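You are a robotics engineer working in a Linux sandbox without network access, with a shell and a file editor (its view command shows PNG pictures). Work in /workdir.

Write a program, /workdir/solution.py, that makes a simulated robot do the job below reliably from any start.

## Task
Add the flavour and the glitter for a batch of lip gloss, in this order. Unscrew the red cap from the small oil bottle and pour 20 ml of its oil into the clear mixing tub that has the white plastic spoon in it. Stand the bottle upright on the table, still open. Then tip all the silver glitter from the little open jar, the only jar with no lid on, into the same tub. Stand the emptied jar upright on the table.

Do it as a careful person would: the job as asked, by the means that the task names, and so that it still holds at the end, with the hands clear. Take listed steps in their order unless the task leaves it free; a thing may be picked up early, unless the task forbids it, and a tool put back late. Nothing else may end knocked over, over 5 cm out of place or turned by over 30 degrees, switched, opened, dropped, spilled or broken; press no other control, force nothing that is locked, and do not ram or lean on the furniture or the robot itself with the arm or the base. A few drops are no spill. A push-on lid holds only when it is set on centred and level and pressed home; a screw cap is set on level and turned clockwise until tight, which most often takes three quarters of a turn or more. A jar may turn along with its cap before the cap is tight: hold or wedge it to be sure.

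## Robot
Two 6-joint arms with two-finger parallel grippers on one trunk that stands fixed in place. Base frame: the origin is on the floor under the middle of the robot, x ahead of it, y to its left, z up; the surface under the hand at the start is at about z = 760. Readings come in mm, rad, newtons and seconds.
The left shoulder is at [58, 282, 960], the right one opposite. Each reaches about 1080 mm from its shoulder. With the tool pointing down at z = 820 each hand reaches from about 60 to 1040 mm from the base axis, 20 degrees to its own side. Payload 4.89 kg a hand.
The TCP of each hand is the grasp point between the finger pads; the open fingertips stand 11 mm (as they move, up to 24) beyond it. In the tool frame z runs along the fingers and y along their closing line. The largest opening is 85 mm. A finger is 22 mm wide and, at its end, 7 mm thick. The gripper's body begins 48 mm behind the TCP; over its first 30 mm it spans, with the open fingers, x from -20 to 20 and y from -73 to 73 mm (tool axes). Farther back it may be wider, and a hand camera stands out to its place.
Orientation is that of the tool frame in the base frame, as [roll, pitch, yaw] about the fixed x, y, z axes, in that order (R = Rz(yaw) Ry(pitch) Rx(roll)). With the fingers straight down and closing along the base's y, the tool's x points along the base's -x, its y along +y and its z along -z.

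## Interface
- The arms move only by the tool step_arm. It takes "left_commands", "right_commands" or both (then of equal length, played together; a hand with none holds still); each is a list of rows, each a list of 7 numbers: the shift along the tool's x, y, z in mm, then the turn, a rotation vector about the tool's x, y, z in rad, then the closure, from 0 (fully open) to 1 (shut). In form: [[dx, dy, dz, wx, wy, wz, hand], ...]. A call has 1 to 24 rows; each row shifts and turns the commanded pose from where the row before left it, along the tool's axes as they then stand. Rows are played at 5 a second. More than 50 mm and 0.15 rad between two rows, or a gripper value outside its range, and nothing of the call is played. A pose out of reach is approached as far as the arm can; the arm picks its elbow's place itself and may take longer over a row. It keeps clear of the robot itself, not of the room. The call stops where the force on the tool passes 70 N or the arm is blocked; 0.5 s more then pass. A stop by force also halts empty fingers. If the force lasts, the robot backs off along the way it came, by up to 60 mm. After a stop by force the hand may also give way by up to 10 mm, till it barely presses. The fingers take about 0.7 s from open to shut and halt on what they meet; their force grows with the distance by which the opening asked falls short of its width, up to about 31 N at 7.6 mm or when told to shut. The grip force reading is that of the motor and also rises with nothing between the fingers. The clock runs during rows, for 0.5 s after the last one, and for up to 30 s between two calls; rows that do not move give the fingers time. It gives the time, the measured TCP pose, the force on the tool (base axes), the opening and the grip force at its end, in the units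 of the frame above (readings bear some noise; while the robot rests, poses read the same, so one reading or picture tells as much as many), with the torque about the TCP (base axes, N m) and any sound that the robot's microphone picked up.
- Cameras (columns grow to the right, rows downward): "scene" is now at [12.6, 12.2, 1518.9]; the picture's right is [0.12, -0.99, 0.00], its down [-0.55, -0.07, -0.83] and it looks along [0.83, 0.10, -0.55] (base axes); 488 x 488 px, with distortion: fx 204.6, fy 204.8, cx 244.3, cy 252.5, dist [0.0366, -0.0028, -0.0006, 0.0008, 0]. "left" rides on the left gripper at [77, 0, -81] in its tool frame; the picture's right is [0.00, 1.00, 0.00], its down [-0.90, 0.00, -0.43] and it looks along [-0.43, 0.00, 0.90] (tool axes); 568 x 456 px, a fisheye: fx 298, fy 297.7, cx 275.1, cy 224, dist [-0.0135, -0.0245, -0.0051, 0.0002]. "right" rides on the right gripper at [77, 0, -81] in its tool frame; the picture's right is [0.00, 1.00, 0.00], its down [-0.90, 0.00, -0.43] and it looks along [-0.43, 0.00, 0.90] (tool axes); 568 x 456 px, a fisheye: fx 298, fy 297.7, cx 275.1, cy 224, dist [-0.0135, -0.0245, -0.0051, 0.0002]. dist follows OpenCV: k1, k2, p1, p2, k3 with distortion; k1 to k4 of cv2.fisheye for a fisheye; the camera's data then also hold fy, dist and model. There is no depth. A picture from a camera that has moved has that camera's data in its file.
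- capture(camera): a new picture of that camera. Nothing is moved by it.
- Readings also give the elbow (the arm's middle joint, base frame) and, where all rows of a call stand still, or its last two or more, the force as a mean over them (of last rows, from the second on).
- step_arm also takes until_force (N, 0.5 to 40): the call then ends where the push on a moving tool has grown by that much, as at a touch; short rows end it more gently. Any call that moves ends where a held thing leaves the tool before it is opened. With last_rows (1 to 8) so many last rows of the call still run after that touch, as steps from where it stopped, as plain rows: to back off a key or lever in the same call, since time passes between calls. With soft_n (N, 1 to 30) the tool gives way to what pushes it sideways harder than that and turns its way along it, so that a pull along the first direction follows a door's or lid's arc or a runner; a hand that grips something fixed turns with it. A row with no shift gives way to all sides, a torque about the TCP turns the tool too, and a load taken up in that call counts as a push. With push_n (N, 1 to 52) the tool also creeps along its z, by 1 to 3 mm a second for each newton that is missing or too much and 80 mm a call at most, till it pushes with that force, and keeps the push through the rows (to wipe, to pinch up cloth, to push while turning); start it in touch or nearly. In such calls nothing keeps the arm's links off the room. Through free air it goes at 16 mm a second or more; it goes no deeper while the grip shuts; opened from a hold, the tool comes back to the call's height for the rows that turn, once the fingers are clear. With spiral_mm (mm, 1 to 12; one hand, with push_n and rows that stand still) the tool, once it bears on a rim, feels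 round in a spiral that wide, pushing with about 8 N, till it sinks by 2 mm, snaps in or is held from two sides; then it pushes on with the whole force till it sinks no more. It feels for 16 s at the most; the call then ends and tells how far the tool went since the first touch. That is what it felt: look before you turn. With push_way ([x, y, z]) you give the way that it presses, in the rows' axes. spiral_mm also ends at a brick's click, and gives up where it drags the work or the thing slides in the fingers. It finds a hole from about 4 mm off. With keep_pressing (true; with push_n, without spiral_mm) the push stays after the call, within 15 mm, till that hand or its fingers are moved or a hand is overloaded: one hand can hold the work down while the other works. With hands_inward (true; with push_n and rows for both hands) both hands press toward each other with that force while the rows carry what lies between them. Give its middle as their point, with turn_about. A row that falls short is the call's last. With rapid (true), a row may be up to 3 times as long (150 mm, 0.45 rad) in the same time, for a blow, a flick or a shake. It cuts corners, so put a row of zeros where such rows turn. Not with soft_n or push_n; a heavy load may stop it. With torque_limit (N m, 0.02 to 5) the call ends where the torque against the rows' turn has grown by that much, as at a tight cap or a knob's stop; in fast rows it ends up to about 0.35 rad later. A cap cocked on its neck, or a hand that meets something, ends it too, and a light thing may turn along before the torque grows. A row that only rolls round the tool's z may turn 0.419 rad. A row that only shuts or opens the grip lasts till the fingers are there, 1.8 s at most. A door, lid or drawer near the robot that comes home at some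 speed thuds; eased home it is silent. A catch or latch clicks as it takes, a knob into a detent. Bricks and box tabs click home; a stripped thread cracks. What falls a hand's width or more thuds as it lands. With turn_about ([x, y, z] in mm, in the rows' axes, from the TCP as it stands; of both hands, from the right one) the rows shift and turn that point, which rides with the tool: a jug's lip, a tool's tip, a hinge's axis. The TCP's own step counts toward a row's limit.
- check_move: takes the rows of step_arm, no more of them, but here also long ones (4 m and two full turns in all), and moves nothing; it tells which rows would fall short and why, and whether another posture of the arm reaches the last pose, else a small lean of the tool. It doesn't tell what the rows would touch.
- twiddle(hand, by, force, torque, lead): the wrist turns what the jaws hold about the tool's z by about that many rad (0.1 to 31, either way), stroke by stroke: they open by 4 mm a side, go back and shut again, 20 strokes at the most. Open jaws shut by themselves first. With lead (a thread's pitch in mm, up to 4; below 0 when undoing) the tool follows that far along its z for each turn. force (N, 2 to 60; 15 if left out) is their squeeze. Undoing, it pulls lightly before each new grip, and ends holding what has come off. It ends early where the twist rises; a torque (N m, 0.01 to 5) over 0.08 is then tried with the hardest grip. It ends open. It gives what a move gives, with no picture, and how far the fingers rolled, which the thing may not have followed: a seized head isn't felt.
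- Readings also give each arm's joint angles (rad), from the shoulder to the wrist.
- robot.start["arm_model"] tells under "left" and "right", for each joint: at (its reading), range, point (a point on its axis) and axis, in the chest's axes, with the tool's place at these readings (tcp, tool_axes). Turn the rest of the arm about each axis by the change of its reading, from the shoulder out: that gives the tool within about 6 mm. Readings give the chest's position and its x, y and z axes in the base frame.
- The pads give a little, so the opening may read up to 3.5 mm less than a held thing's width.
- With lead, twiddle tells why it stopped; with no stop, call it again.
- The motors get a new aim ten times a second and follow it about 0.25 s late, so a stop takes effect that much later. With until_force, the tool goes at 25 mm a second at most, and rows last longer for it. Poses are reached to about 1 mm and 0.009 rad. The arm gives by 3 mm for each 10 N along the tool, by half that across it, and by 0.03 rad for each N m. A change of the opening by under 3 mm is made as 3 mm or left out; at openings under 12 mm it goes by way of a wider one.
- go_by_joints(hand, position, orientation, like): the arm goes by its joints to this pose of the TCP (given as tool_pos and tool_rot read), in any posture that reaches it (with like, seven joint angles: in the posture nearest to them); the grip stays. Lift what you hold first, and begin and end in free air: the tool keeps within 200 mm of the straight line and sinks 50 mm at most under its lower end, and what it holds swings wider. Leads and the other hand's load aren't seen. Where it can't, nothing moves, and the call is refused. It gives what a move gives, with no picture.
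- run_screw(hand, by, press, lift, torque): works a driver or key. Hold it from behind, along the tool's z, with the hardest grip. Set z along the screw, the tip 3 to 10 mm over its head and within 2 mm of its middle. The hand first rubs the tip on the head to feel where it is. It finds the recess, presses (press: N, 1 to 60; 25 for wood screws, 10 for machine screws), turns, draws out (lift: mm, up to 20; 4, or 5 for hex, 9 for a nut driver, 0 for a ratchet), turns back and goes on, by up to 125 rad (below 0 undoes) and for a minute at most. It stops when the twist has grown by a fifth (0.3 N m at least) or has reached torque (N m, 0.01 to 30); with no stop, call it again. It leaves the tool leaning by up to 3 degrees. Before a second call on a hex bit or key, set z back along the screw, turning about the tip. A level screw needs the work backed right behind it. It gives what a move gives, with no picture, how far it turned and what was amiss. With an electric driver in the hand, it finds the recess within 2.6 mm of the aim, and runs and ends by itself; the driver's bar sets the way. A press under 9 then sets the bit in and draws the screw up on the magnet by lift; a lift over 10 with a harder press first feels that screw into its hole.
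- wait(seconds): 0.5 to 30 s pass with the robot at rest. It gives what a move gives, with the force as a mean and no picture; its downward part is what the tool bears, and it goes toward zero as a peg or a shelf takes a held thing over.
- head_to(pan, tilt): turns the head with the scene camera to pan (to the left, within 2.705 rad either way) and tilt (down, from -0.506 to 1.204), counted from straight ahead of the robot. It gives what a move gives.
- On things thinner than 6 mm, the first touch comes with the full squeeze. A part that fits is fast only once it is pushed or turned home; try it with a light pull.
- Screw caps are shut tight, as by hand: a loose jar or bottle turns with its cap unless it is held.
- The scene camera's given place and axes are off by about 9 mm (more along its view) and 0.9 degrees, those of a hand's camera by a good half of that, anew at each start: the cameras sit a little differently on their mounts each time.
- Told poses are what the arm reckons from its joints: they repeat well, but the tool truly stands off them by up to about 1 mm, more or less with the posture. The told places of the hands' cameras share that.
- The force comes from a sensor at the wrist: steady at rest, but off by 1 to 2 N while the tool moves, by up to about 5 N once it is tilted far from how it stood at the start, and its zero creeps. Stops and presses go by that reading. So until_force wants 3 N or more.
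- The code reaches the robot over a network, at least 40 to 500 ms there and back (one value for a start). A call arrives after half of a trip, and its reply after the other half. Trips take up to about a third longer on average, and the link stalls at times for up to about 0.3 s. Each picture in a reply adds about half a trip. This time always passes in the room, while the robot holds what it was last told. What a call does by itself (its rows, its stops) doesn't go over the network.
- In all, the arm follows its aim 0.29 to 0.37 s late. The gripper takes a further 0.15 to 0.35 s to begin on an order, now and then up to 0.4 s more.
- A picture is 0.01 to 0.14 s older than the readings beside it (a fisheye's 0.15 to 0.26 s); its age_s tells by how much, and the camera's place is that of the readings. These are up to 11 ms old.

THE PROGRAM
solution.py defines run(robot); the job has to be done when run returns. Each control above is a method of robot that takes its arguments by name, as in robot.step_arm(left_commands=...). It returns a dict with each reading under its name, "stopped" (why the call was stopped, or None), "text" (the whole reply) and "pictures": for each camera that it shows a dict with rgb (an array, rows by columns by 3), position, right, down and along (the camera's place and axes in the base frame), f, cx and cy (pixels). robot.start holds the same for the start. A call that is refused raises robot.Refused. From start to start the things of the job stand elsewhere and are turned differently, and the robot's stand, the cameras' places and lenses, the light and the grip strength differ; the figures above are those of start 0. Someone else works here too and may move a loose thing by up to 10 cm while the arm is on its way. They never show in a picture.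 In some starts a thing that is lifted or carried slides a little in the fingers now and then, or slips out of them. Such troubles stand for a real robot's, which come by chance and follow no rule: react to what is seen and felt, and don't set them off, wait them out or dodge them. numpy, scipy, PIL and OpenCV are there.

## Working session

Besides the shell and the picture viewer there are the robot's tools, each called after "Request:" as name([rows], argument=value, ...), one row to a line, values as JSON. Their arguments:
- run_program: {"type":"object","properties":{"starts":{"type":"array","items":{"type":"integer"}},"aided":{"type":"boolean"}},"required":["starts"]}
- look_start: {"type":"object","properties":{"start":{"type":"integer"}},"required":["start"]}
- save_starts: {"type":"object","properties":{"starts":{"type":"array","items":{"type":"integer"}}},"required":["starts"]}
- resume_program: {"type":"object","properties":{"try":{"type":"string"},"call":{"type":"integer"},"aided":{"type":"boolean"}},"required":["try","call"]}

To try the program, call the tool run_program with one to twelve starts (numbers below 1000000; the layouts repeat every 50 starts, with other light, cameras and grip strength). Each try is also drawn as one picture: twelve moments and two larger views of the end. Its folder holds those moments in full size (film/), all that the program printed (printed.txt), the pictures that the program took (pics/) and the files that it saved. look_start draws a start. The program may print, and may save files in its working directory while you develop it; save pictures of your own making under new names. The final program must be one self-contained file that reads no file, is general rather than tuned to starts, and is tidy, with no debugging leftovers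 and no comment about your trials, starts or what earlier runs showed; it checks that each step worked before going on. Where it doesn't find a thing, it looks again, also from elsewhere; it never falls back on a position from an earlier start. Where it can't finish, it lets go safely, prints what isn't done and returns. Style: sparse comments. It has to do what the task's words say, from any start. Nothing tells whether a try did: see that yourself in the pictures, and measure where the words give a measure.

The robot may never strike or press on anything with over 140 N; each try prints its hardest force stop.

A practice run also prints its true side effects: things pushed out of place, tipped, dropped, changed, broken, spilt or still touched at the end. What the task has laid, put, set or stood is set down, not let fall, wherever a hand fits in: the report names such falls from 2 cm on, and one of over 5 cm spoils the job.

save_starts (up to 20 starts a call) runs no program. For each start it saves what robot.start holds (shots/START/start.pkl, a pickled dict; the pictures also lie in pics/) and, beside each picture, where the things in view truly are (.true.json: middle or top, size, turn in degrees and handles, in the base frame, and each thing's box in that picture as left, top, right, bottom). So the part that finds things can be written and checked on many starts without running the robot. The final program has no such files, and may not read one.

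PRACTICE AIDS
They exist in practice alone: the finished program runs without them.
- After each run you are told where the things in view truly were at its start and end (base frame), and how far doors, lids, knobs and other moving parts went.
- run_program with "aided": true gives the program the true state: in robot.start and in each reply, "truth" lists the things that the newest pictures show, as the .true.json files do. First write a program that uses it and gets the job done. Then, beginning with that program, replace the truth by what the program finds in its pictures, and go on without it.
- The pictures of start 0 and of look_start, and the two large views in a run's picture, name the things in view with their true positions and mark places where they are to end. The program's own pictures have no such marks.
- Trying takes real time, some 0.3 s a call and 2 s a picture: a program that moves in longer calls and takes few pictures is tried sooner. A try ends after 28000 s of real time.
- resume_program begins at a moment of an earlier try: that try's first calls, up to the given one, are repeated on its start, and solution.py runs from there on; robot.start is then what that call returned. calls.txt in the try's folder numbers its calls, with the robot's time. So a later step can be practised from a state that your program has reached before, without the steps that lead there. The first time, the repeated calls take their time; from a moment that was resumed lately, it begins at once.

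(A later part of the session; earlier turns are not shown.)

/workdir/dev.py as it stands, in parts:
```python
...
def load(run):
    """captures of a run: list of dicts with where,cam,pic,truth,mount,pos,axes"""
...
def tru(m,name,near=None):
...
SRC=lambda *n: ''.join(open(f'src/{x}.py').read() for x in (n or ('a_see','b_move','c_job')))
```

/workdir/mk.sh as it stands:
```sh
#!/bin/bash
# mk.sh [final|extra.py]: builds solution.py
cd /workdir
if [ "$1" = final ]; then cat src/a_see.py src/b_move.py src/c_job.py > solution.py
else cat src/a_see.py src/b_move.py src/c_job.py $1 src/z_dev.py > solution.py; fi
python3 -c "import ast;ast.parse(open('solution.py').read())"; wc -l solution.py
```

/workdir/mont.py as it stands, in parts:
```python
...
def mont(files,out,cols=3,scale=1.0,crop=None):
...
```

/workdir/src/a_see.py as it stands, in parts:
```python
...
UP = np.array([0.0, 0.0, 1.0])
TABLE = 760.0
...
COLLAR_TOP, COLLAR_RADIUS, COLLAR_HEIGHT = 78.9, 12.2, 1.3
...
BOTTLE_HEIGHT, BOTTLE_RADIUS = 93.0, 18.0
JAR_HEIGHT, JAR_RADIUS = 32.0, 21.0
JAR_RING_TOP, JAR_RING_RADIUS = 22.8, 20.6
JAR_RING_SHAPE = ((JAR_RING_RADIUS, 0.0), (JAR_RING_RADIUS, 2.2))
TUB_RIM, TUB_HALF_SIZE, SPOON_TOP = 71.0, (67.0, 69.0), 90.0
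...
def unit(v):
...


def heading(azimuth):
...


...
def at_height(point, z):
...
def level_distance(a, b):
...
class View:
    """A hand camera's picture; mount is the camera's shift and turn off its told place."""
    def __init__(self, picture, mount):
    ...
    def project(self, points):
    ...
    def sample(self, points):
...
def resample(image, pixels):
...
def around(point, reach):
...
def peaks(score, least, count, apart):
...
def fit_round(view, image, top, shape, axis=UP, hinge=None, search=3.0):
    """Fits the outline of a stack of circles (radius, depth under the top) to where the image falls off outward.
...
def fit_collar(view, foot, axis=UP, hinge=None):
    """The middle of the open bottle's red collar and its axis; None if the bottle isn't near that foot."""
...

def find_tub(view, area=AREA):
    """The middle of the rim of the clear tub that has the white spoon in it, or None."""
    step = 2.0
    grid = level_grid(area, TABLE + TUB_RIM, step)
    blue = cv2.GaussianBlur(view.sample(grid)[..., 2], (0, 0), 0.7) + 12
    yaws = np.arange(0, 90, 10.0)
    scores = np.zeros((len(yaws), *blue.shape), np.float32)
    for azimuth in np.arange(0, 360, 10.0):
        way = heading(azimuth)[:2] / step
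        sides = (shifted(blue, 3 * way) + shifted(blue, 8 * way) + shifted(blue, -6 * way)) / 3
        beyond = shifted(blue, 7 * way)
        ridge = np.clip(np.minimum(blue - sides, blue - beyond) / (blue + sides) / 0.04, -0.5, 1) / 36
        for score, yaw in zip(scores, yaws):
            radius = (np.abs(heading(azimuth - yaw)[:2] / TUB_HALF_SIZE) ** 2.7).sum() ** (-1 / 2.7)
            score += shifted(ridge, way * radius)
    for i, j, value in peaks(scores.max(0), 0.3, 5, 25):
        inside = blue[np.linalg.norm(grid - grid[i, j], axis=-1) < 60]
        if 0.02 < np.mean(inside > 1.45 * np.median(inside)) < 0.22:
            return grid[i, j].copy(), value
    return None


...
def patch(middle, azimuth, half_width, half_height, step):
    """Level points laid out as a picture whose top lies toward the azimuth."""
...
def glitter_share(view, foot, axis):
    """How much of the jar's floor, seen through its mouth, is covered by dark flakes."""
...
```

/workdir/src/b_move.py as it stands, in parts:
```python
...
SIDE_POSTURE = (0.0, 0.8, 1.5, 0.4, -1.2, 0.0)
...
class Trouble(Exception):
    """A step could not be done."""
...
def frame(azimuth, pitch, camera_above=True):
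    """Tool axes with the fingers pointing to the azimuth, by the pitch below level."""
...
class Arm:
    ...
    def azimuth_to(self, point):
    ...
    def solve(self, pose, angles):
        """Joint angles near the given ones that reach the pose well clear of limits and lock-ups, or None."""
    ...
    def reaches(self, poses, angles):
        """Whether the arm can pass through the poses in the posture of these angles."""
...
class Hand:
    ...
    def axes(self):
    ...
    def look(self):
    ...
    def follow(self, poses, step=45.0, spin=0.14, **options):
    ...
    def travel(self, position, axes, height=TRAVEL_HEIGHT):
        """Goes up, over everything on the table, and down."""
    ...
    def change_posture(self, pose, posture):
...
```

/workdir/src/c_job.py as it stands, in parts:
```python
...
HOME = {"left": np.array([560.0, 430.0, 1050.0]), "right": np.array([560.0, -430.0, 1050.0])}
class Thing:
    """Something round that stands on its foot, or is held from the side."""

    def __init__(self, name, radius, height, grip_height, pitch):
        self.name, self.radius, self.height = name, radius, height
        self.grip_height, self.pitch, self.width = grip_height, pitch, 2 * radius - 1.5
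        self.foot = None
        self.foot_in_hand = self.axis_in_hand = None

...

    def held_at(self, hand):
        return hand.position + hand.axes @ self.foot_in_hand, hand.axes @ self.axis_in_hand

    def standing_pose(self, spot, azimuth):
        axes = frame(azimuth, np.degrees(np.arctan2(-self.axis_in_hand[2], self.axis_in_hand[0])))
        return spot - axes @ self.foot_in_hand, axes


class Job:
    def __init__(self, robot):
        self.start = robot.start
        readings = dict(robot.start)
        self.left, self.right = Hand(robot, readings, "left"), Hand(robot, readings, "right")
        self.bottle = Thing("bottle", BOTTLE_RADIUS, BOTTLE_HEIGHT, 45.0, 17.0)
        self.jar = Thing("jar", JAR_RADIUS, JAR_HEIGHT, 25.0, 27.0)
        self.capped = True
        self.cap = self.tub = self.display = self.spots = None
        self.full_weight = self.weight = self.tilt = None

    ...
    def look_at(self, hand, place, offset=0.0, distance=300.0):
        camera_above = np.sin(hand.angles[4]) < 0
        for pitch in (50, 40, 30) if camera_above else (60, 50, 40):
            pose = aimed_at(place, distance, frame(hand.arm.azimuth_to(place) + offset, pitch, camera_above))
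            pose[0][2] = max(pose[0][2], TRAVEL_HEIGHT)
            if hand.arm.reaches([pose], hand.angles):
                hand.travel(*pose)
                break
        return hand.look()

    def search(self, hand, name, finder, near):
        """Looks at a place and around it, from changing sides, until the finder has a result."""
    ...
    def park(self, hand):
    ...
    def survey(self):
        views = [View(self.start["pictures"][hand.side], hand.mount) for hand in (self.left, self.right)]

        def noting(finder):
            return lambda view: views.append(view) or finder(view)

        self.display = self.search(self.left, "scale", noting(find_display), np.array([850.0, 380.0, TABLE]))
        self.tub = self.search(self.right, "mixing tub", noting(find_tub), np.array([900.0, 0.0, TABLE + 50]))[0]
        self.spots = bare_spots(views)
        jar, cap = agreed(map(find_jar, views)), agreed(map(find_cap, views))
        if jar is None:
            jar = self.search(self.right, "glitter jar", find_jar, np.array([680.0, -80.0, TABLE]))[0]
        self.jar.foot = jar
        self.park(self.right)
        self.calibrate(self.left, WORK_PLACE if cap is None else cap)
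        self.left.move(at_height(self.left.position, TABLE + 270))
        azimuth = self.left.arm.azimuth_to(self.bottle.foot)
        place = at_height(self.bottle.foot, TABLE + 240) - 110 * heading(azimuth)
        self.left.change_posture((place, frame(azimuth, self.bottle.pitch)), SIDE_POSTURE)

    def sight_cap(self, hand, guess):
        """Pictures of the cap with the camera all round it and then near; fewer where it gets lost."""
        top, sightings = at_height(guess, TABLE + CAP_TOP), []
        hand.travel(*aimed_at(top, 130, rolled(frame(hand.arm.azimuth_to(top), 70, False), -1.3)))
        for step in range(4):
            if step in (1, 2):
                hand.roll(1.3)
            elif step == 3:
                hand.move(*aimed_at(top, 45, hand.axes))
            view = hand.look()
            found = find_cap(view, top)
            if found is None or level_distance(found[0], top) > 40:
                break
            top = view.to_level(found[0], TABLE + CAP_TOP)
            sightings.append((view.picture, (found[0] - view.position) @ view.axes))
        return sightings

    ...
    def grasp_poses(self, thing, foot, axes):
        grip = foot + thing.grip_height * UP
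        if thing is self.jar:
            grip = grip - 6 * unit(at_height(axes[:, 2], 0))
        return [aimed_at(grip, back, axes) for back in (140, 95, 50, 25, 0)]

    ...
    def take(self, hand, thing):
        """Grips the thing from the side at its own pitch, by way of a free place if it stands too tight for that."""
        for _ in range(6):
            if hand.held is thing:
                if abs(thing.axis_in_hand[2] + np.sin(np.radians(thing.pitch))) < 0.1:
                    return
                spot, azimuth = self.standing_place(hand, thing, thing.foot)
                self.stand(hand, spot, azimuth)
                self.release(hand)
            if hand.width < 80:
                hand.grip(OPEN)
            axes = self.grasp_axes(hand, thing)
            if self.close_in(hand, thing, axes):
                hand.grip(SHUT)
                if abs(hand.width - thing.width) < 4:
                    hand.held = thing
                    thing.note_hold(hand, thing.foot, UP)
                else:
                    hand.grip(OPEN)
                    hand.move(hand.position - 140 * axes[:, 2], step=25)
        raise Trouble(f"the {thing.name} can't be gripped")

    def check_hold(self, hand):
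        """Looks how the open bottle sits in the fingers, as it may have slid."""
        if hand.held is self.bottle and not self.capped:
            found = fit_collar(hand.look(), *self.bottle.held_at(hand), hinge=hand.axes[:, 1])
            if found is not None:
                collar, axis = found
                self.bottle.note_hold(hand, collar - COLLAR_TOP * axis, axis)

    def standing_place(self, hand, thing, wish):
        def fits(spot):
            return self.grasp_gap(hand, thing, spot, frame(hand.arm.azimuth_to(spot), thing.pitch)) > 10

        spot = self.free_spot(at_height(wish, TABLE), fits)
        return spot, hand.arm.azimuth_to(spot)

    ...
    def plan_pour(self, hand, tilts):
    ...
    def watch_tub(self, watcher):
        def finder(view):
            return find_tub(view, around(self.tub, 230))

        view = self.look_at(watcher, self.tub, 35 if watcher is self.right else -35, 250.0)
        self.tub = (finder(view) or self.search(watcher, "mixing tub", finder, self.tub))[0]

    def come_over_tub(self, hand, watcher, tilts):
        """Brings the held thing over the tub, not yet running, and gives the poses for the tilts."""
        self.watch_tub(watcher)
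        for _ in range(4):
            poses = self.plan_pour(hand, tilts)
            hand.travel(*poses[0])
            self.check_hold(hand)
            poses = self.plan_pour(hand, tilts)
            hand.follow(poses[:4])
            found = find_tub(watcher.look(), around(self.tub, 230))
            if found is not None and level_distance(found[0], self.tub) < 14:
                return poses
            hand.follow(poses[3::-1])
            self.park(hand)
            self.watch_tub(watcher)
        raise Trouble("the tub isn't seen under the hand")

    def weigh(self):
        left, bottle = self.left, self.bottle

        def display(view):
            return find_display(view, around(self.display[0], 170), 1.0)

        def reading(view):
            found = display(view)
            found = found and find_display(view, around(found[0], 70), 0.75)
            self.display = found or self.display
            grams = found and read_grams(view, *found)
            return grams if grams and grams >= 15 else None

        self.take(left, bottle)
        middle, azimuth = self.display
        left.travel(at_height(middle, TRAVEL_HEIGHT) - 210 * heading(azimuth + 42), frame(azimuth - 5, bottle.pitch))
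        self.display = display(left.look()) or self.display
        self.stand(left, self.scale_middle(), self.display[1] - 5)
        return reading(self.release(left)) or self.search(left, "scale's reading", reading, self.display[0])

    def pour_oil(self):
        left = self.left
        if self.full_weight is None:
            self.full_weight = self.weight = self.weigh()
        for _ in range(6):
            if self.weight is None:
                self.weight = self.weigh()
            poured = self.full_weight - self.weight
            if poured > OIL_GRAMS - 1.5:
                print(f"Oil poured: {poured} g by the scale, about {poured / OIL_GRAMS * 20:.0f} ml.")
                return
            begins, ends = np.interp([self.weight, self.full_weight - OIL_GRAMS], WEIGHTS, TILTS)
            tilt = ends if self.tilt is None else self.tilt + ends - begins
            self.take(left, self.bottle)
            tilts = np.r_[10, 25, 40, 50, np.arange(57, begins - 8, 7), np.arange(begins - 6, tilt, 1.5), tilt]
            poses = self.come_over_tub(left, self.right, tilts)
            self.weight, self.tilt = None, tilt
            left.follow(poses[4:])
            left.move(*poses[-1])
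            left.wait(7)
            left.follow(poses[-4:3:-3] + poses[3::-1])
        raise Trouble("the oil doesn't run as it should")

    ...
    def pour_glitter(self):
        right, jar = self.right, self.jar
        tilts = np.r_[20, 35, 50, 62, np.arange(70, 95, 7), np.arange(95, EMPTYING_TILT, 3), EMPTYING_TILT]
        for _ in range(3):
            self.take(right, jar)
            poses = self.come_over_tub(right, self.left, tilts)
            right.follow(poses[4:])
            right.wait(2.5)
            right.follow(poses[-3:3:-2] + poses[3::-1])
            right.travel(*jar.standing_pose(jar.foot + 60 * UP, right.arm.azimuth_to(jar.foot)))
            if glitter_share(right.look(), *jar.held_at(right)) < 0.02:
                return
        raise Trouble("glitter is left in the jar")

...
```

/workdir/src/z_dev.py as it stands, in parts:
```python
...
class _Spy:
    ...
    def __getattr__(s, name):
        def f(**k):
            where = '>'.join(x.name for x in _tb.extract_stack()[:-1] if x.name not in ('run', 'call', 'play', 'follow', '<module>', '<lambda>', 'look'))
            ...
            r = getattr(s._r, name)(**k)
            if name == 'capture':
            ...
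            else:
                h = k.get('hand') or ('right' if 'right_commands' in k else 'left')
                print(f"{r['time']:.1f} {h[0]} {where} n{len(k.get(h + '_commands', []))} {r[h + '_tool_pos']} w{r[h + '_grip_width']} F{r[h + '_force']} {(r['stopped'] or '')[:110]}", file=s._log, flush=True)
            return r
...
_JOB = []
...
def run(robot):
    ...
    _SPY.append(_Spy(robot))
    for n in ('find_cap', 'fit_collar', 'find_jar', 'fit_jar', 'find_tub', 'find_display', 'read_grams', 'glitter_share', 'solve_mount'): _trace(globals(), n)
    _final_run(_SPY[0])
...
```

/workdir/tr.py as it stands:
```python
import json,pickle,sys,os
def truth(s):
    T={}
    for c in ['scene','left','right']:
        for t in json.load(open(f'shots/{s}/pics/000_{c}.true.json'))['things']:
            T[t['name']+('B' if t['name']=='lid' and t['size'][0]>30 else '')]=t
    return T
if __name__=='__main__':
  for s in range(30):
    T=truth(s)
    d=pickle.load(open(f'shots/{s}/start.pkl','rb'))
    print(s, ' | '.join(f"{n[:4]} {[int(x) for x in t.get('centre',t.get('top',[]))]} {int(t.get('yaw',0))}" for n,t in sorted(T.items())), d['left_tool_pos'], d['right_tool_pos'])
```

View /tmp/m.png

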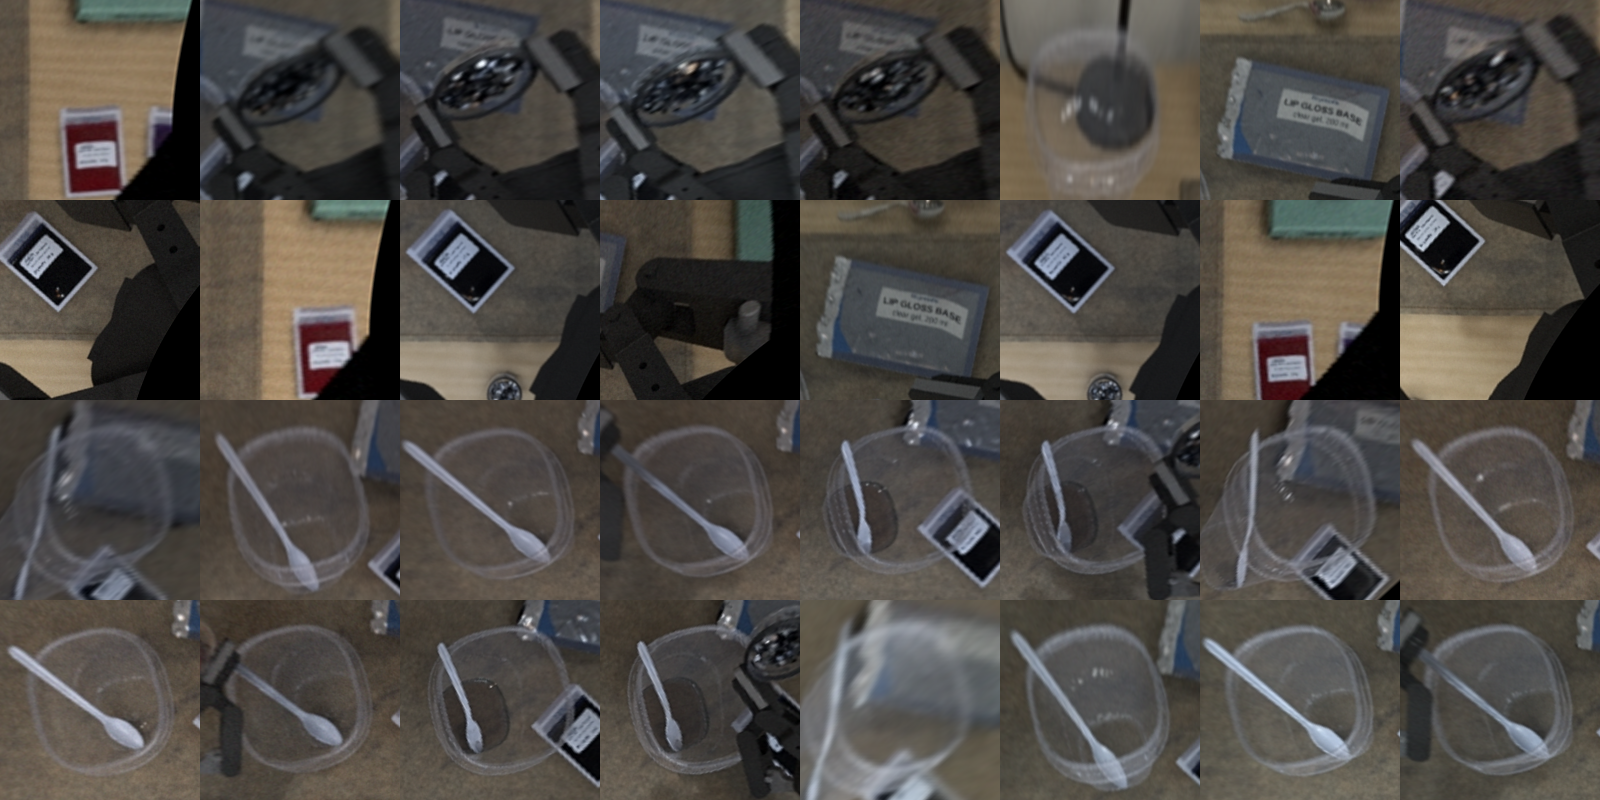

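```bash
cd /workdir && cat > t18.py <<'E'
from dev import *
exec(SRC('a_see'))
R=pickle.load(open('/tmp/tubc.pkl','rb'))
def spoon(crop):
    # crop 1mm/px, centre 100
    blue=cv2.GaussianBlur(crop[...,2],(0,0),1.2)+12
    best=0
    a=np.arange(0,180,4.0); H=heading(a)[:,None,None,:2]; N=heading(a+90)[:,None,None,:2]
    off=np.arange(-64,64.1,2)[None,:,None,None]; al=np.arange(-60,60.1,4)[None,None,:,None]
    P=100+H*al+N*off
    S=resample(blue,P[...,::-1].reshape(-1,P.shape[2],2)).reshape(P.shape[:3])
    c=S[:,5:-5]; side=np.maximum(S[:,:-10],S[:,10:])
    r=np.clip((c-side)/(c+side)/0.12,0,1)
    return r.mean(2).max()
def ring(crop):
    blue=cv2.GaussianBlur(crop[...,2],(0,0),1.2)+12
    az=np.arange(0,360,5.0); best=-1
    for yaw in np.arange(0,90,10.):
        rad=(np.abs(heading(az-yaw)[:,:2]/TUB_HALF_SIZE)**2.7).sum(1)**(-1/2.7)
        P=100+heading(az)[:,None,:2]*(rad[:,None]+np.arange(-12,12.1,1))[...,None]
        S=resample(blue,P[...,::-1]); c=S[:,6:-6]; side=np.maximum(S[:,:-12],S[:,12:])
        r=np.clip((c-side)/(c+side)/0.03,0,1)[:,3:-3].max(1).mean(); best=max(best,r)
    return best
def feats(r):
    c=r[7]; d=np.hypot(*np.meshgrid(np.arange(c.shape[1])-100,np.arange(c.shape[0])-100))
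    ins=c[d<60]; ref=np.percentile(c[...,0],70)
    return r[4],spoon(c),ring(c),np.mean(ins.max(1)<0.35*ref),np.median(ins[:,2]/(ins[:,0]+1))
T=[r for r in R if r[6]<25]; F=[r for r in R if r[6]>=25]
FT=np.array([feats(r) for r in T]); FF=np.array([feats(r) for r in F])
print(np.percentile(FT,[0,2,5,20,50,100],axis=0)); print(np.percentile(FF,[0,50,90,98,100],axis=0))
for w in ((1,1,0),(0,1,1),(1,1,1)):
    st=FT[:,:3]@w; sf=FF[:,:3]@w; print(w,np.sort(st)[:8],np.sort(sf)[::-1][:8])
st=FT[:,:3].sum(1); sf=FF[:,:3].sum(1)
L=[(F[i],FF[i]) for i in np.argsort(-sf)[:8]]+[(T[i],FT[i]) for i in np.argsort(st)[:8]]
for r,f in L: print(r[:3],round(r[6]),f)
mont([r[7].clip(0,255).astype(np.uint8)[::-1,::-1,::-1].copy() for r,_ in L],'/tmp/m.png',8)
E
time python3 t18.py
```

```text
[[0.45 0.27 0.56 0.   0.8 ]
 [0.48 0.36 0.6  0.   0.82]
 [0.51 0.81 0.64 0.   0.83]
 [0.56 0.88 0.7  0.   0.85]
 [0.65 0.99 0.75 0.   0.91]
 [0.77 1.   0.84 0.03 1.13]]
[[0.32 0.07 0.01 0.   0.58]
 [0.42 0.27 0.36 0.   0.79]
 [0.48 0.5  0.49 0.34 1.07]
 [0.54 0.58 0.58 0.51 1.27]
 [0.64 0.65 0.73 0.67 1.4 ]]
(1, 1, 0) [0.83 0.87 0.9  0.96 1.4  1.44 1.45 1.45] [1.2  1.12 1.08 1.07 1.04 1.03 1.02 1.02]
(0, 1, 1) [1.06 1.07 1.15 1.16 1.52 1.55 1.55 1.56] [1.27 1.1  1.1  1.09 1.08 1.07 1.06 1.04]
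(1, 1, 1) [1.57 1.62 1.7  1.71 2.   2.04 2.09 2.12] [1.73 1.56 1.56 1.54 1.52 1.52 1.5  1.49]
('runs/013_start2', 0, 'search>look_at') 420 [0.46 0.55 0.71 0.   1.  ]
('runs/014_start8', 0, 'search>look_at') 31 [0.52 0.35 0.69 0.   1.01]
('runs/014_start3', 1, 'search>look_at') 383 [0.47 0.65 0.44 0.   0.67]
('runs/013_start16', 34, '>come_over_tub') 135 [0.53 0.49 0.51 0.07 0.98]
('runs/014_start4', 33, 'ch_tub>look_at') 246 [0.5  0.58 0.44 0.42 0.83]
('runs/014_start17', 33, 'ch_tub>look_at') 242 [0.41 0.56 0.54 0.5  0.88]
('runs/014_start17', 34, '>come_over_tub') 133 [0.55 0.5  0.45 0.1  1.05]
('runs/014_start8', 34, '>come_over_tub') 140 [0.49 0.43 0.56 0.09 0.93]
('runs/014_start9', 0, 'search>look_at') 11 [0.5  0.36 0.7  0.   1.07]
('runs/013_start6', 0, 'search>look_at') 24 [0.56 0.27 0.79 0.   1.06]
('runs/014_start4', 0, 'search>look_at') 13 [0.54 0.36 0.8  0.   1.13]
('runs/014_start10', 0, 'search>look_at') 13 [0.56 0.39 0.75 0.   1.01]
('runs/014_start11', 0, 'search>look_at') 13 [0.45 0.99 0.56 0.   0.96]
('runs/014_start17', 0, 'search>look_at') 10 [0.46 0.99 0.58 0.   1.11]
('runs/014_start5', 0, 'search>look_at') 8 [0.52 0.88 0.69 0.   0.97]
('runs/014_start3', 0, 'search>look_at') 8 [0.52 1.   0.6  0.   0.98]
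real	0m9.980s
user	0m8.045s
sys	0m2.029s
```

View /tmp/m.png

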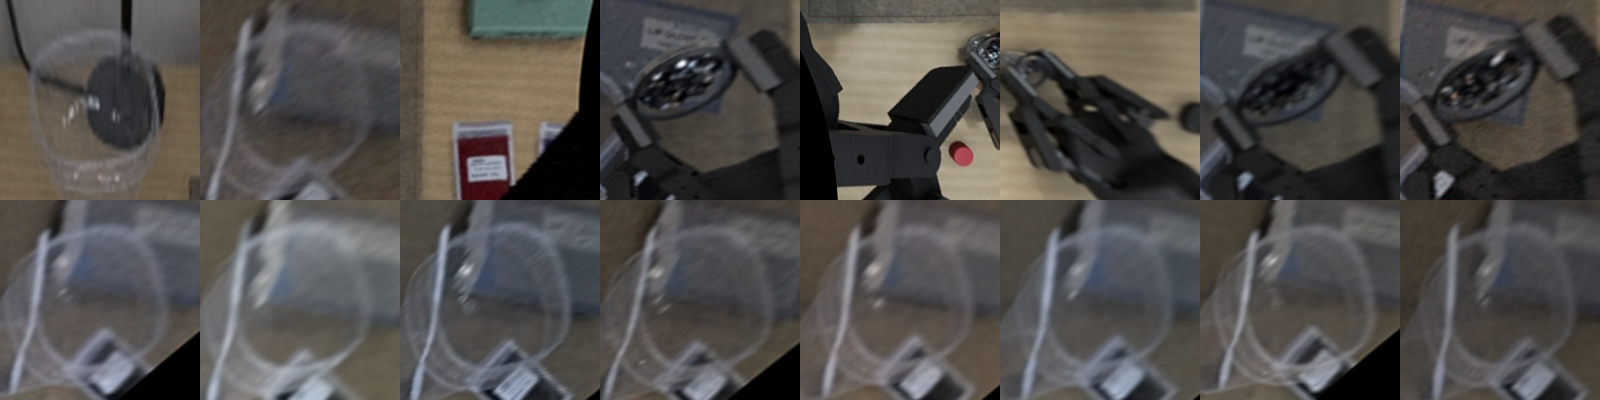

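```bash
cd /workdir && python3 - <<'E'
p='src/a_see.py'; s=open(p).read()
s=s.replace("""    for i, j, value in peaks(scores.max(0), 0.3, 5, 25):
        inside = blue[np.linalg.norm(grid - grid[i, j], axis=-1) < 60]
        if 0.02 < np.mean(inside > 1.45 * np.median(inside)) < 0.22:
            return grid[i, j].copy(), value
    return None
""","""    for i, j, _ in peaks(scores.max(0), 0.38, 8, 25):
        if spoon_share(view, grid[i, j]) > 0.72:
            return grid[i, j].copy()
    return None
""")
s=s.replace('''def find_tub(view''','''def spoon_share(view, middle):
    """How much of a 120 mm line near the middle is a narrow bright streak, for the best such line."""
    shares = []
    for azimuth in np.arange(0, 180, 4.0):
        blue = cv2.GaussianBlur(view.sample(patch(middle, azimuth, 65, 61, 2.0))[..., 2], (0, 0), 0.6) + 12
        line, side = blue[:, 5:-5], np.maximum(blue[:, :-10], blue[:, 10:])
        shares.append(np.clip((line - side) / (line + side) / 0.12, 0, 1).mean(0).max())
    return max(shares)


def find_tub(view''')
open(p,'w').write(s)
p='src/c_job.py'; s=open(p).read()
s=s.replace("np.array([900.0, 0.0, TABLE + 50]))[0]","np.array([900.0, 0.0, TABLE + 50]))")
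s=s.replace('''        self.tub = (finder(view) or self.search(watcher, "mixing tub", finder, self.tub))[0]
''','''        found = finder(view)
        self.tub = self.search(watcher, "mixing tub", finder, self.tub) if found is None else found
''')
s=s.replace("level_distance(found[0], self.tub) < 14","level_distance(found, self.tub) < 14")
open(p,'w').write(s)
E
cat > t19.py <<'E'
from dev import *
exec(SRC())
class R: start=pickle.load(open('shots/5/start.pkl','rb'))
job=Job(R)
a=job.left.arm
for pitch in (17,27,37):
    print('pitch',pitch)
    for z in (790,830,870,930,1000,1050):
        print(z,''.join('#' if a.reaches([(np.array([x,330,z]),frame(0,pitch))],SIDE_POSTURE) else '.' for x in range(300,1100,20)), a.solve((np.array([400,330,z]),frame(0,pitch)),SIDE_POSTURE), a.solve((np.array([500,330,z]),frame(0,pitch)),SIDE_POSTURE))
print(a.limits, a.points[0])
import tr
print(np.array([tr.truth(s)['glitter jar']['centre'][:2] for s in range(30)]).T)
E
python3 t19.py
```

```text
pitch 17
790 ........###############################. None [-0.22  0.43  2.62  1.17 -1.36 -0.07]
830 .......################################. None [-0.22  0.24  2.61  0.98 -1.36 -0.07]
870 .......################################. None [-0.22  0.07  2.59  0.79 -1.36 -0.07]
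930 .....##################################. [-0.57 -0.66  2.77  0.19 -1.03 -0.18] [-0.22 -0.13  2.52  0.51 -1.36 -0.07]
1000 .....#################################.. [-0.56 -0.79  2.6  -0.11 -1.03 -0.18] [-0.22 -0.3   2.4   0.23 -1.36 -0.07]
1050 .....################################... [-0.56 -0.83  2.48 -0.26 -1.04 -0.18] [-0.23 -0.37  2.31  0.06 -1.35 -0.07]
pitch 27
790 ......################################.. None [-0.21  0.32  2.53  0.79 -1.39 -0.09]
830 ......################################.. None [-0.21  0.17  2.51  0.62 -1.39 -0.09]
870 .....################################... [-0.44 -0.32  2.75  0.35 -1.18 -0.21] [-0.21  0.04  2.47  0.46 -1.39 -0.09]
930 ....#################################... [-0.44 -0.52  2.63  0.03 -1.19 -0.21] [-0.21 -0.12  2.4   0.22 -1.39 -0.09]
1000 ....################################.... [-0.44 -0.64  2.48 -0.25 -1.19 -0.21] [-0.21 -0.25  2.28 -0.02 -1.39 -0.09]
1050 ....###############################..... [-0.44 -0.68  2.36 -0.4  -1.18 -0.21] [-0.21 -0.3   2.18 -0.18 -1.39 -0.1 ]
pitch 37
790 ....################################.... [-0.34  0.09  2.71  0.55 -1.3  -0.21] [-0.19  0.28  2.41  0.47 -1.42 -0.11]
830 ....################################.... [-0.34 -0.1   2.67  0.32 -1.3  -0.21] [-0.19  0.16  2.39  0.32 -1.42 -0.11]
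870 ...################################..... [-0.34 -0.25  2.61  0.11 -1.3  -0.21] [-0.19  0.05  2.35  0.18 -1.42 -0.11]
930 ...################################..... [-0.34 -0.41  2.5  -0.15 -1.3  -0.21] [-0.19 -0.07  2.27 -0.03 -1.42 -0.11]
1000 ...###############################...... [-0.34 -0.51  2.36 -0.4  -1.3  -0.21] [-0.19 -0.18  2.15 -0.25 -1.42 -0.11]
1050 ...##############################....... [-0.34 -0.54  2.24 -0.54 -1.3  -0.21] [-0.19 -0.22  2.05 -0.4  -1.42 -0.11]
[[-2.91  2.91]
 [-1.6   1.89]
 [ 0.09  2.8 ]
 [-1.09  4.7 ]
 [-2.91  2.91]
 [-2.99  2.99]] [ 60.  420.  959.8]
[[ 663.  677.  691.  667.  752.  517.  741.  713.  604.  602.  661.  737.  677.  715.  570.  783.  750.  717.  641.  719.  733.  631.  669.  626.  590.  802.  708.  673.  706.  630.]
 [  -7.  -68. -179.   -9.   16. -116.   28. -207.   13. -241. -164.   88. -193. -239.   52. -265.  -30. -108.   37. -250.  -51.   64.  -74. -236.   13. -257.  -44.   14.  -96.  -39.]]
```

```bash
cd /workdir && python3 - <<'E'
p='src/c_job.py'; s=open(p).read()
old=s[s.index("        azimuth = self.left.arm.azimuth_to(self.bottle.foot)\n        place"):s.index("    def sight_cap")]
s=s.replace(old,"        self.left.change_posture((HOME[\"left\"] + [100, -100, -30], frame(-20, 25)), SIDE_POSTURE)\n\n")
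s=s.replace("for pitch in (50, 40, 30) if camera_above else (60, 50, 40):","for pitch in (50, 40, 30, 65) if camera_above else (60, 50, 40, 75):")
open(p,'w').write(s)
E
cat > ana.py <<'E'
import pickle,glob,sys,numpy as np
np.set_printoptions(precision=0,suppress=True,linewidth=200)
for run in sorted(sum((glob.glob(f'runs/{a}*') for a in sys.argv[1:]),[])):
    try: M=pickle.load(open(run+'/meta.pkl','rb'))
    except Exception: continue
    out=[]; last={}
    for k,m in enumerate(M):
        for t in m['truth'] or []:
            n=t['name']
            if 'centre' not in t or (n=='glitter jar' and t['centre'][1]>500): continue
            c=np.array(t['centre'])
            held=(n=='cherry oil bottle' and m['cam']=='left' and ('check_hold' in m['where'] or m['where'].endswith('weigh'))) or (n=='glitter jar' and m['where']=='pour_glitter')
            if held: out.append(f"{n[0]}{((c-m['pos'])@m['axes'])[[0,2]]}t{t['tilt']}".replace('.',''))
            if n in('mixing tub','kitchen scale') or (n=='glitter jar' and c[2]<780 and 'stand_jar' not in m['where']) or (n=='cherry oil bottle' and ('survey' in m['where'] or 'opening>take' in m['where'])):
                if n in last and np.linalg.norm(last[n]-c)>3: out.append(f"**{n} moved {c-last[n]} @{k}")
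                last[n]=c
    print(run[5:],' '.join(out))
E
python3 ana.py 013 014; grep -c "" runs/014*/log.txt | tr '\n' ' '; grep -l "left the tool" runs/*/log.txt
```

```text
013_start16 c[3 2]t0 c[3 2]t0 c[2 3]t10 c[3 3]t1 c[2 2]t1 c[1 2]t0 g[-3 14]t0
013_start2 c[2 0]t0 c[ 1 -1]t0 c[ 1 -0]t10 c[2 0]t0 c[ 1 -1]t0 c[ 1 -0]t0 g[-3 16]t0
013_start6 **cherry oil bottle moved [-25. -74.   0.] @9 c[ 0 -3]t1 c[ 0 -3]t0 c[ 2 -3]t10 c[ 2 -2]t0 c[ 1 -3]t0
014_start0 c[2 0]t0 c[2 1]t0 c[2 0]t10 c[-0 -2]t2 c[-1 -1]t2 c[2 1]t0 g[-10   9]t3
014_start10 c[3 1]t0 c[2 1]t0 c[ 2 -1]t10 c[-2 -9]t1 c[-2 -9]t0 c[2 1]t0 g[-8 11]t2
014_start11 c[-3 -4]t1 c[-3 -3]t1 c[ 1 -0]t10 c[2 0]t0 c[ 1 -1]t1 c[ 2 -1]t1 g[-13  12]t7
014_start12 c[-0 -4]t0 c[-1 -4]t0 c[-1 -5]t11 c[-3 -8]t2 c[-4 -8]t3 c[ 0 -3]t0 g[-4 10]t2
014_start13 c[ 1 -1]t0 c[-1 -3]t1 c[-21   5]t11 c[-20   4]t1 c[-19   5]t1 c[-2 -3]t1 g[-10  11]t2
014_start17 c[1 2]t0 c[1 3]t0 c[2 2]t10 c[2 2]t0 c[2 2]t1 c[2 2]t0 g[-6 10]t1
014_start3 c[ 1 -2]t0 c[-1 -4]t0 c[ 1 -2]t10 c[ 1 -3]t0 c[ 1 -3]t1 c[ 1 -2]t1 g[-7  9]t1
014_start4 c[2 0]t0 c[2 1]t0 c[2 2]t10 c[2 1]t0 c[2 3]t1 c[1 2]t0 g[-4 10]t2
014_start5 
014_start7 c[2 1]t0 c[2 1]t0 c[1 1]t1
014_start8 c[ 1 -1]t0 c[-0 -1]t0 c[-0 -1]t10 c[ 1 -1]t0 c[-0 -2]t1 c[-3 -6]t2 g[-7 11]t3
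014_start9 c[2 2]t0 c[2 1]t0 c[2 1]t10 c[2 0]t0 c[2 1]t1 c[2 2]t0 g[-4 11]t0
runs/014_start0/log.txt:198 runs/014_start10/log.txt:197 runs/014_start11/log.txt:197 runs/014_start12/log.txt:197 runs/014_start13/log.txt:196 runs/014_start17/log.txt:196 runs/014_start3/log.txt:197 runs/014_start4/log.txt:197 runs/014_start5/log.txt:31 runs/014_start7/log.txt:123 runs/014_start8/log.txt:197 runs/014_start9/log.txt:197 
```

```bash
cd /workdir && python3 - <<'E'
p='src/z_dev.py'; s=open(p).read()
s=s.replace("""                print(f"{r['time']:.1f} {h[0]}""","""                extra = ''
                for hand in (_JOB[0].left, _JOB[0].right):
                    for x in (r.get('truth') or []) if hand.held else []:
                        if x['name'][:4] == {'bottle': 'cher', 'jar': 'glit'}[hand.held.name] and abs(x['centre'][1]) < 560:
                            ax = Rotation.from_euler('xyz', r[hand.side + '_tool_rot']).as_matrix()
                            extra += f" IN{((np.array(x['centre']) - r[hand.side + '_tool_pos']) @ ax).round().astype(int)}t{x['tilt']}"
                print(f"{r['time']:.1f}{extra} {h[0]}""")
open(p,'w').write(s)
E
cat > t20.py <<'E'
from dev import *
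exec(SRC())
ims=[]
for run in sorted(glob.glob('runs/01[34]_*')):
    M=load(run)
    for k,m in enumerate(M):
        if m['where']=='pour_glitter' or (m['where']=='pour_glitter>take>close_in' and M[k+1]['where']!=m['where']):
            v=View(m['pic'],m['mount']); t=tru(m,'glitter jar'); P,A=m['pos'],m['axes']
            nominal=P-25*UP+6*unit(at_height(A[:,2],0))
            fits=[fit_round(v,-v.rgb[...,0],nominal+JAR_RING_TOP*UP+dx*A[:,0]+dz*A[:,2],JAR_RING_SHAPE,UP,A[:,1]) for dx in (-12,-6,0) for dz in (-6,0,6)]
            fits.sort(key=lambda f:-f[2]); top,ax,sh=fits[0]
            c=top-(JAR_RING_TOP-16)*ax
            print(run[5:],m['where'][-8:],'true',((t['centre']-P)@A).round(),t['tilt'],'fit',((c-P)@A).round(1),np.degrees(np.arccos(ax[2])).round(1),[round(f[2],2) for f in fits[::2]])
            if m['where']=='pour_glitter':
                p=v.project(top); z=1.5; B=np.float32([[z,0,120-z*p[0]],[0,z,120-z*p[1]]])
                im=cv2.warpAffine(m['pic']['rgb'][...,::-1].copy(),B,(240,240),flags=cv2.INTER_CUBIC); ims.append(im)
mont(ims,'/tmp/m.png',6)
E
python3 t20.py
```

```text
013_start16 close_in true [-2.  1. 14.] 0 fit [-1.1 -0.2 12.7] 0.1 [0.98, 0.42, 0.36, 0.36, 0.28]
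013_start16 _glitter true [-3.  0. 14.] 0 fit [-0.8 -0.8 12.7] 0.0 [0.67, 0.39, 0.33, 0.25, 0.2]
013_start2 close_in true [-2. -2. 16.] 0 fit [-1.7 -0.4 14.4] 0.9 [0.98, 0.39, 0.36, 0.33, 0.33]
013_start2 _glitter true [-3.  0. 16.] 0 fit [-2.5  1.  14.8] 0.2 [0.7, 0.42, 0.39, 0.36, 0.28]
014_start0 close_in true [-6. -0.  9.] 0 fit [-4.  -0.2  7.2] 0.1 [0.94, 0.94, 0.62, 0.33, 0.16]
014_start0 _glitter true [-10.   0.   9.] 3 fit [-8.3  0.   8.3] 2.7 [0.64, 0.62, 0.62, 0.28, 0.2]
014_start10 close_in true [-6. -1.  9.] 0 fit [-4.4 -0.9  8.5] 0.3 [1.0, 1.0, 0.58, 0.44, 0.27]
014_start10 _glitter true [-8. -0. 11.] 2 fit [-7.5  0.1 10.1] 1.1 [0.66, 0.66, 0.64, 0.48, 0.28]
014_start11 close_in true [-5.  1. 11.] 0 fit [-4.9  0.1  8.4] 0.3 [1.0, 1.0, 0.52, 0.34, 0.33]
014_start11 _glitter true [-13.   0.  12.] 7 fit [-12.2  -1.4   8. ] 3.2 [0.62, 0.42, 0.41, 0.31, 0.27]
014_start12 close_in true [-4. -2. 10.] 0 fit [-4.7 -0.   8.7] 0.2 [0.95, 0.95, 0.61, 0.34, 0.2]
014_start12 _glitter true [-4. -0. 10.] 2 fit [-1.8  0.   5.4] 4.9 [0.66, 0.64, 0.61, 0.36, 0.23]
014_start13 close_in true [-6. -1. 11.] 0 fit [-5.8 -0.3  8.8] 0.2 [0.91, 0.91, 0.66, 0.33, 0.2]
014_start13 _glitter true [-10.   1.  11.] 2 fit [-9.7  1.1  9.3] 1.6 [0.62, 0.62, 0.44, 0.3, 0.22]
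014_start17 close_in true [-6.  0.  9.] 0 fit [-4.3  0.6  6.8] 0.3 [1.0, 1.0, 0.64, 0.33, 0.27]
014_start17 _glitter true [-6. -1. 10.] 1 fit [-4.8  0.1  7.8] 0.1 [0.66, 0.64, 0.45, 0.36, 0.23]
014_start3 close_in true [-5. -1.  9.] 0 fit [-4.5  0.7  8.2] 0.5 [1.0, 0.61, 0.47, 0.47, 0.38]
014_start3 _glitter true [-7.  1.  9.] 1 fit [-6.5  1.8  9.2] 1.5 [0.64, 0.64, 0.42, 0.41, 0.3]
014_start4 close_in true [-5.  0. 10.] 0 fit [-3.5 -0.1  7.9] 1.6 [0.94, 0.92, 0.58, 0.45, 0.3]
014_start4 _glitter true [-4.  1. 10.] 2 fit [-3.8 -0.5  8.9] 0.8 [0.62, 0.42, 0.34, 0.31, 0.19]
014_start8 close_in true [-5. -1. 10.] 0 fit [-3.6 -0.2  7.6] 0.5 [0.98, 0.98, 0.47, 0.44, 0.33]
014_start8 _glitter true [-7.  0. 11.] 3 fit [-6.6  1.2  8.3] 2.5 [0.64, 0.64, 0.44, 0.39, 0.27]
014_start9 close_in true [-5. -2. 11.] 0 fit [-5.1  0.2  9.1] 0.7 [0.89, 0.88, 0.64, 0.39, 0.23]
014_start9 _glitter true [-4.  0. 11.] 0 fit [-0.8  1.   4.1] 6.1 [0.55, 0.55, 0.52, 0.41, 0.31]
```

View /tmp/m.png

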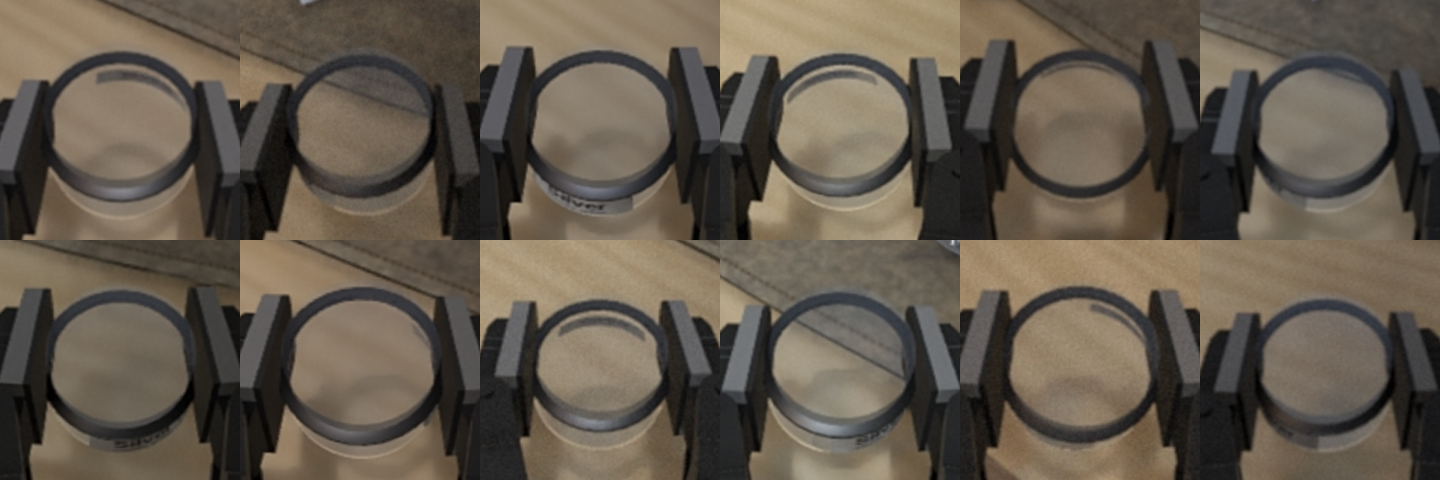

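```bash
cd /workdir && python3 - <<'E'
p='src/a_see.py'; s=open(p).read()
s=s.replace('''def spoon_share(''','''def fit_held_jar(view, foot, axis, tool_axes):
    """The foot of the jar in the fingers, or None."""
    fits = [fit_round(view, -view.rgb[..., 0], foot + JAR_RING_TOP * axis + tool_axes @ [x, 0, z], JAR_RING_SHAPE, axis)
            for x in (0, -6, 6, -12) for z in (0, -6, 6)]
    top, _, share = max(fits, key=lambda fit: fit[2])
    return top - JAR_RING_TOP * axis if share > 0.5 else None


def spoon_share(''')
open(p,'w').write(s)
p='src/c_job.py'; s=open(p).read()
old=s[s.index("    def __init__(self, name, radius"):s.index("    def held_at")]
s=s.replace(old,'''    def __init__(self, name, radius, height, grip_height, grip_short, slack, pitch):
        self.name, self.radius, self.height, self.width = name, radius, height, 2 * radius - 1.5
        self.grip_height, self.grip_short, self.slack, self.pitch = grip_height, grip_short, slack, pitch
        self.foot = None
        self.foot_in_hand = self.axis_in_hand = None

    def note_hold(self, hand, foot, axis):
        self.foot_in_hand = (foot - hand.position) @ hand.axes * [1, 0, 1]
        self.axis_in_hand = unit(axis @ hand.axes * [1, 0, 1])

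    def held_pitch(self):
        return np.degrees(np.arctan2(-self.axis_in_hand[2], self.axis_in_hand[0]))

    def sits_well(self):
        short, _, below = frame(0, self.held_pitch()) @ self.foot_in_hand
        return (abs(self.held_pitch() - self.pitch) < 7 and abs(below + self.grip_height) < self.slack
                and abs(short - self.grip_short) < 11)

''')
s=s.replace("frame(azimuth, np.degrees(np.arctan2(-self.axis_in_hand[2], self.axis_in_hand[0])))","frame(azimuth, self.held_pitch())")
s=s.replace('''Thing("bottle", BOTTLE_RADIUS, BOTTLE_HEIGHT, 45.0, 17.0)''','''Thing("bottle", BOTTLE_RADIUS, BOTTLE_HEIGHT, grip_height=45, grip_short=0, slack=12, pitch=17)''')
s=s.replace('''Thing("jar", JAR_RADIUS, JAR_HEIGHT, 25.0, 27.0)''','''Thing("jar", JAR_RADIUS, JAR_HEIGHT, grip_height=22, grip_short=5, slack=7, pitch=27)''')
s=s.replace('''        grip = foot + thing.grip_height * UP
        if thing is self.jar:
            grip = grip - 6 * unit(at_height(axes[:, 2], 0))
''','''        grip = foot + thing.grip_height * UP - thing.grip_short * unit(at_height(axes[:, 2], 0))
''')
s=s.replace('''        """Grips the thing from the side at its own pitch, by way of a free place if it stands too tight for that."""''',
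'''        """Grips the thing from the side; where it sits badly in the fingers, stands it down and grips it anew."""''')
s=s.replace("if abs(thing.axis_in_hand[2] + np.sin(np.radians(thing.pitch))) < 0.1:","if thing.sits_well():")
old=s[s.index("    def check_hold"):s.index("    def standing_place")]
s=s.replace(old,'''    def check_hold(self, hand):
        """Looks how the held thing sits in the fingers, as it may have slid; gives that picture."""
        thing, view = hand.held, hand.look()
        foot, axis = thing.held_at(hand)
        if thing is self.jar:
            foot = fit_held_jar(view, foot, axis, hand.axes)
        elif not self.capped:
            collar, axis = fit_collar(view, foot, axis, hand.axes[:, 1]) or (None, axis)
            foot = None if collar is None else collar - COLLAR_TOP * axis
        if foot is not None:
            thing.note_hold(hand, foot, axis)
        return view

''')
old=s[s.index("    def come_over_tub"):s.index("    def weigh")]
s=s.replace(old,'''    def come_over_tub(self, hand, thing, watcher, tilts):
        """Brings the thing over the tub, not yet running, and gives the poses for the tilts."""
        for _ in range(6):
            self.take(hand, thing)
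            self.watch_tub(watcher)
            hand.travel(*self.plan_pour(hand, tilts)[0])
            self.check_hold(hand)
            if thing.sits_well():
                poses = self.plan_pour(hand, tilts)
                hand.follow(poses[:4])
                found = find_tub(watcher.look(), around(self.tub, 230))
                if found is not None and level_distance(found, self.tub) < 14:
                    return poses
                hand.follow(poses[3::-1])
                self.park(hand)
            self.park(watcher)
        raise Trouble(f"the {thing.name} can't be brought safely over the tub")

''')
s=s.replace("""            self.take(left, self.bottle)
            tilts =""","""            tilts =""")
s=s.replace("self.come_over_tub(left, self.right, tilts)","self.come_over_tub(left, self.bottle, self.right, tilts)")
s=s.replace("""            self.take(right, jar)
            poses = self.come_over_tub(right, self.left, tilts)""","""            poses = self.come_over_tub(right, jar, self.left, tilts)""")
s=s.replace("glitter_share(right.look(), *jar.held_at(right))","glitter_share(self.check_hold(right), *jar.held_at(right))")
open(p,'w').write(s)
p='src/z_dev.py'; s=open(p).read()
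s=s.replace("'fit_jar', ","'fit_jar', 'fit_held_jar', ")
open(p,'w').write(s)
E
grep -n "self.take(" src/c_job.py; ./mk.sh; python3 - <<'E'
from dev import *
exec(SRC())
for run in sorted(glob.glob('runs/014_*'))[:12]:
    M=load(run)
    for k,m in enumerate(M):
        if m['where']=='pour_glitter':
            v=View(m['pic'],m['mount']); t=tru(m,'glitter jar'); P,A=m['pos'],m['axes']
            nominal=P-25*UP+6*unit(at_height(A[:,2],0)); f=fit_held_jar(v,nominal,UP,A)
            print(run[5:],((t['centre']-P)@A).round(),t['tilt'],None if f is None else ((f+16*UP-P)@A).round(1), f is not None and glitter_share(v,f,UP))
    m=M[1]; print('   tub',find_tub(View(m['pic'],m['mount'])),tru(m,'mixing tub')['centre'])
E
```

```text
287:        self.take(left, bottle)
386:            self.take(hand, thing)
414:        self.take(left, bottle)
444:        self.take(hand, thing)
1141 solution.py
014_start0 [-10.   0.   9.] 3 [-9.   0.1  9.2] 0.0
   tub [910.  48. 831.] [910.0, 50.0, 799.0]
014_start10 [-8. -0. 11.] 2 [-7.8  0.1 10.4] 0.0
   tub [918. -56. 831.] [910.0, -50.0, 799.0]
014_start11 [-13.   0.  12.] 7 [-11.3  -1.4   6.9] 0.0
   tub [900.   6. 831.] [910.0, 0.0, 799.0]
014_start12 [-4. -0. 10.] 2 [-4.8  0.6  8.9] 0.0
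   tub [858.   2. 831.] [860.0, 0.0, 799.0]
014_start13 [-10.   1.  11.] 2 [-10.1   1.1   9.6] 0.0
   tub [908.  -2. 831.] [910.0, 0.0, 799.0]
014_start17 [-6. -1. 10.] 1 [-4.8  0.1  7.8] 0.0
   tub [908.  -6. 831.] [910.0, 0.0, 799.0]
014_start3 [-7.  1.  9.] 1 [-7.2  1.8 10.1] 0.0
   tub [908.  56. 831.] [910.0, 50.0, 799.0]
014_start4 [-4.  1. 10.] 2 [-3.5 -0.6  8.5] 0.0
   tub [908.  10. 831.] [910.0, 0.0, 799.0]
   tub [858.   0. 831.] [860.0, 0.0, 799.0]
   tub [952.  44. 831.] [960.0, 50.0, 799.0]
014_start8 [-7.  0. 11.] 3 [-5.9  1.1  7.4] 0.0
   tub [962.  -4. 831.] [960.0, 0.0, 799.0]
014_start9 [-4.  0. 11.] 0 [-4.7  1.8  9.2] 0.0
   tub [862. -10. 831.] [860.0, 0.0, 799.0]
```

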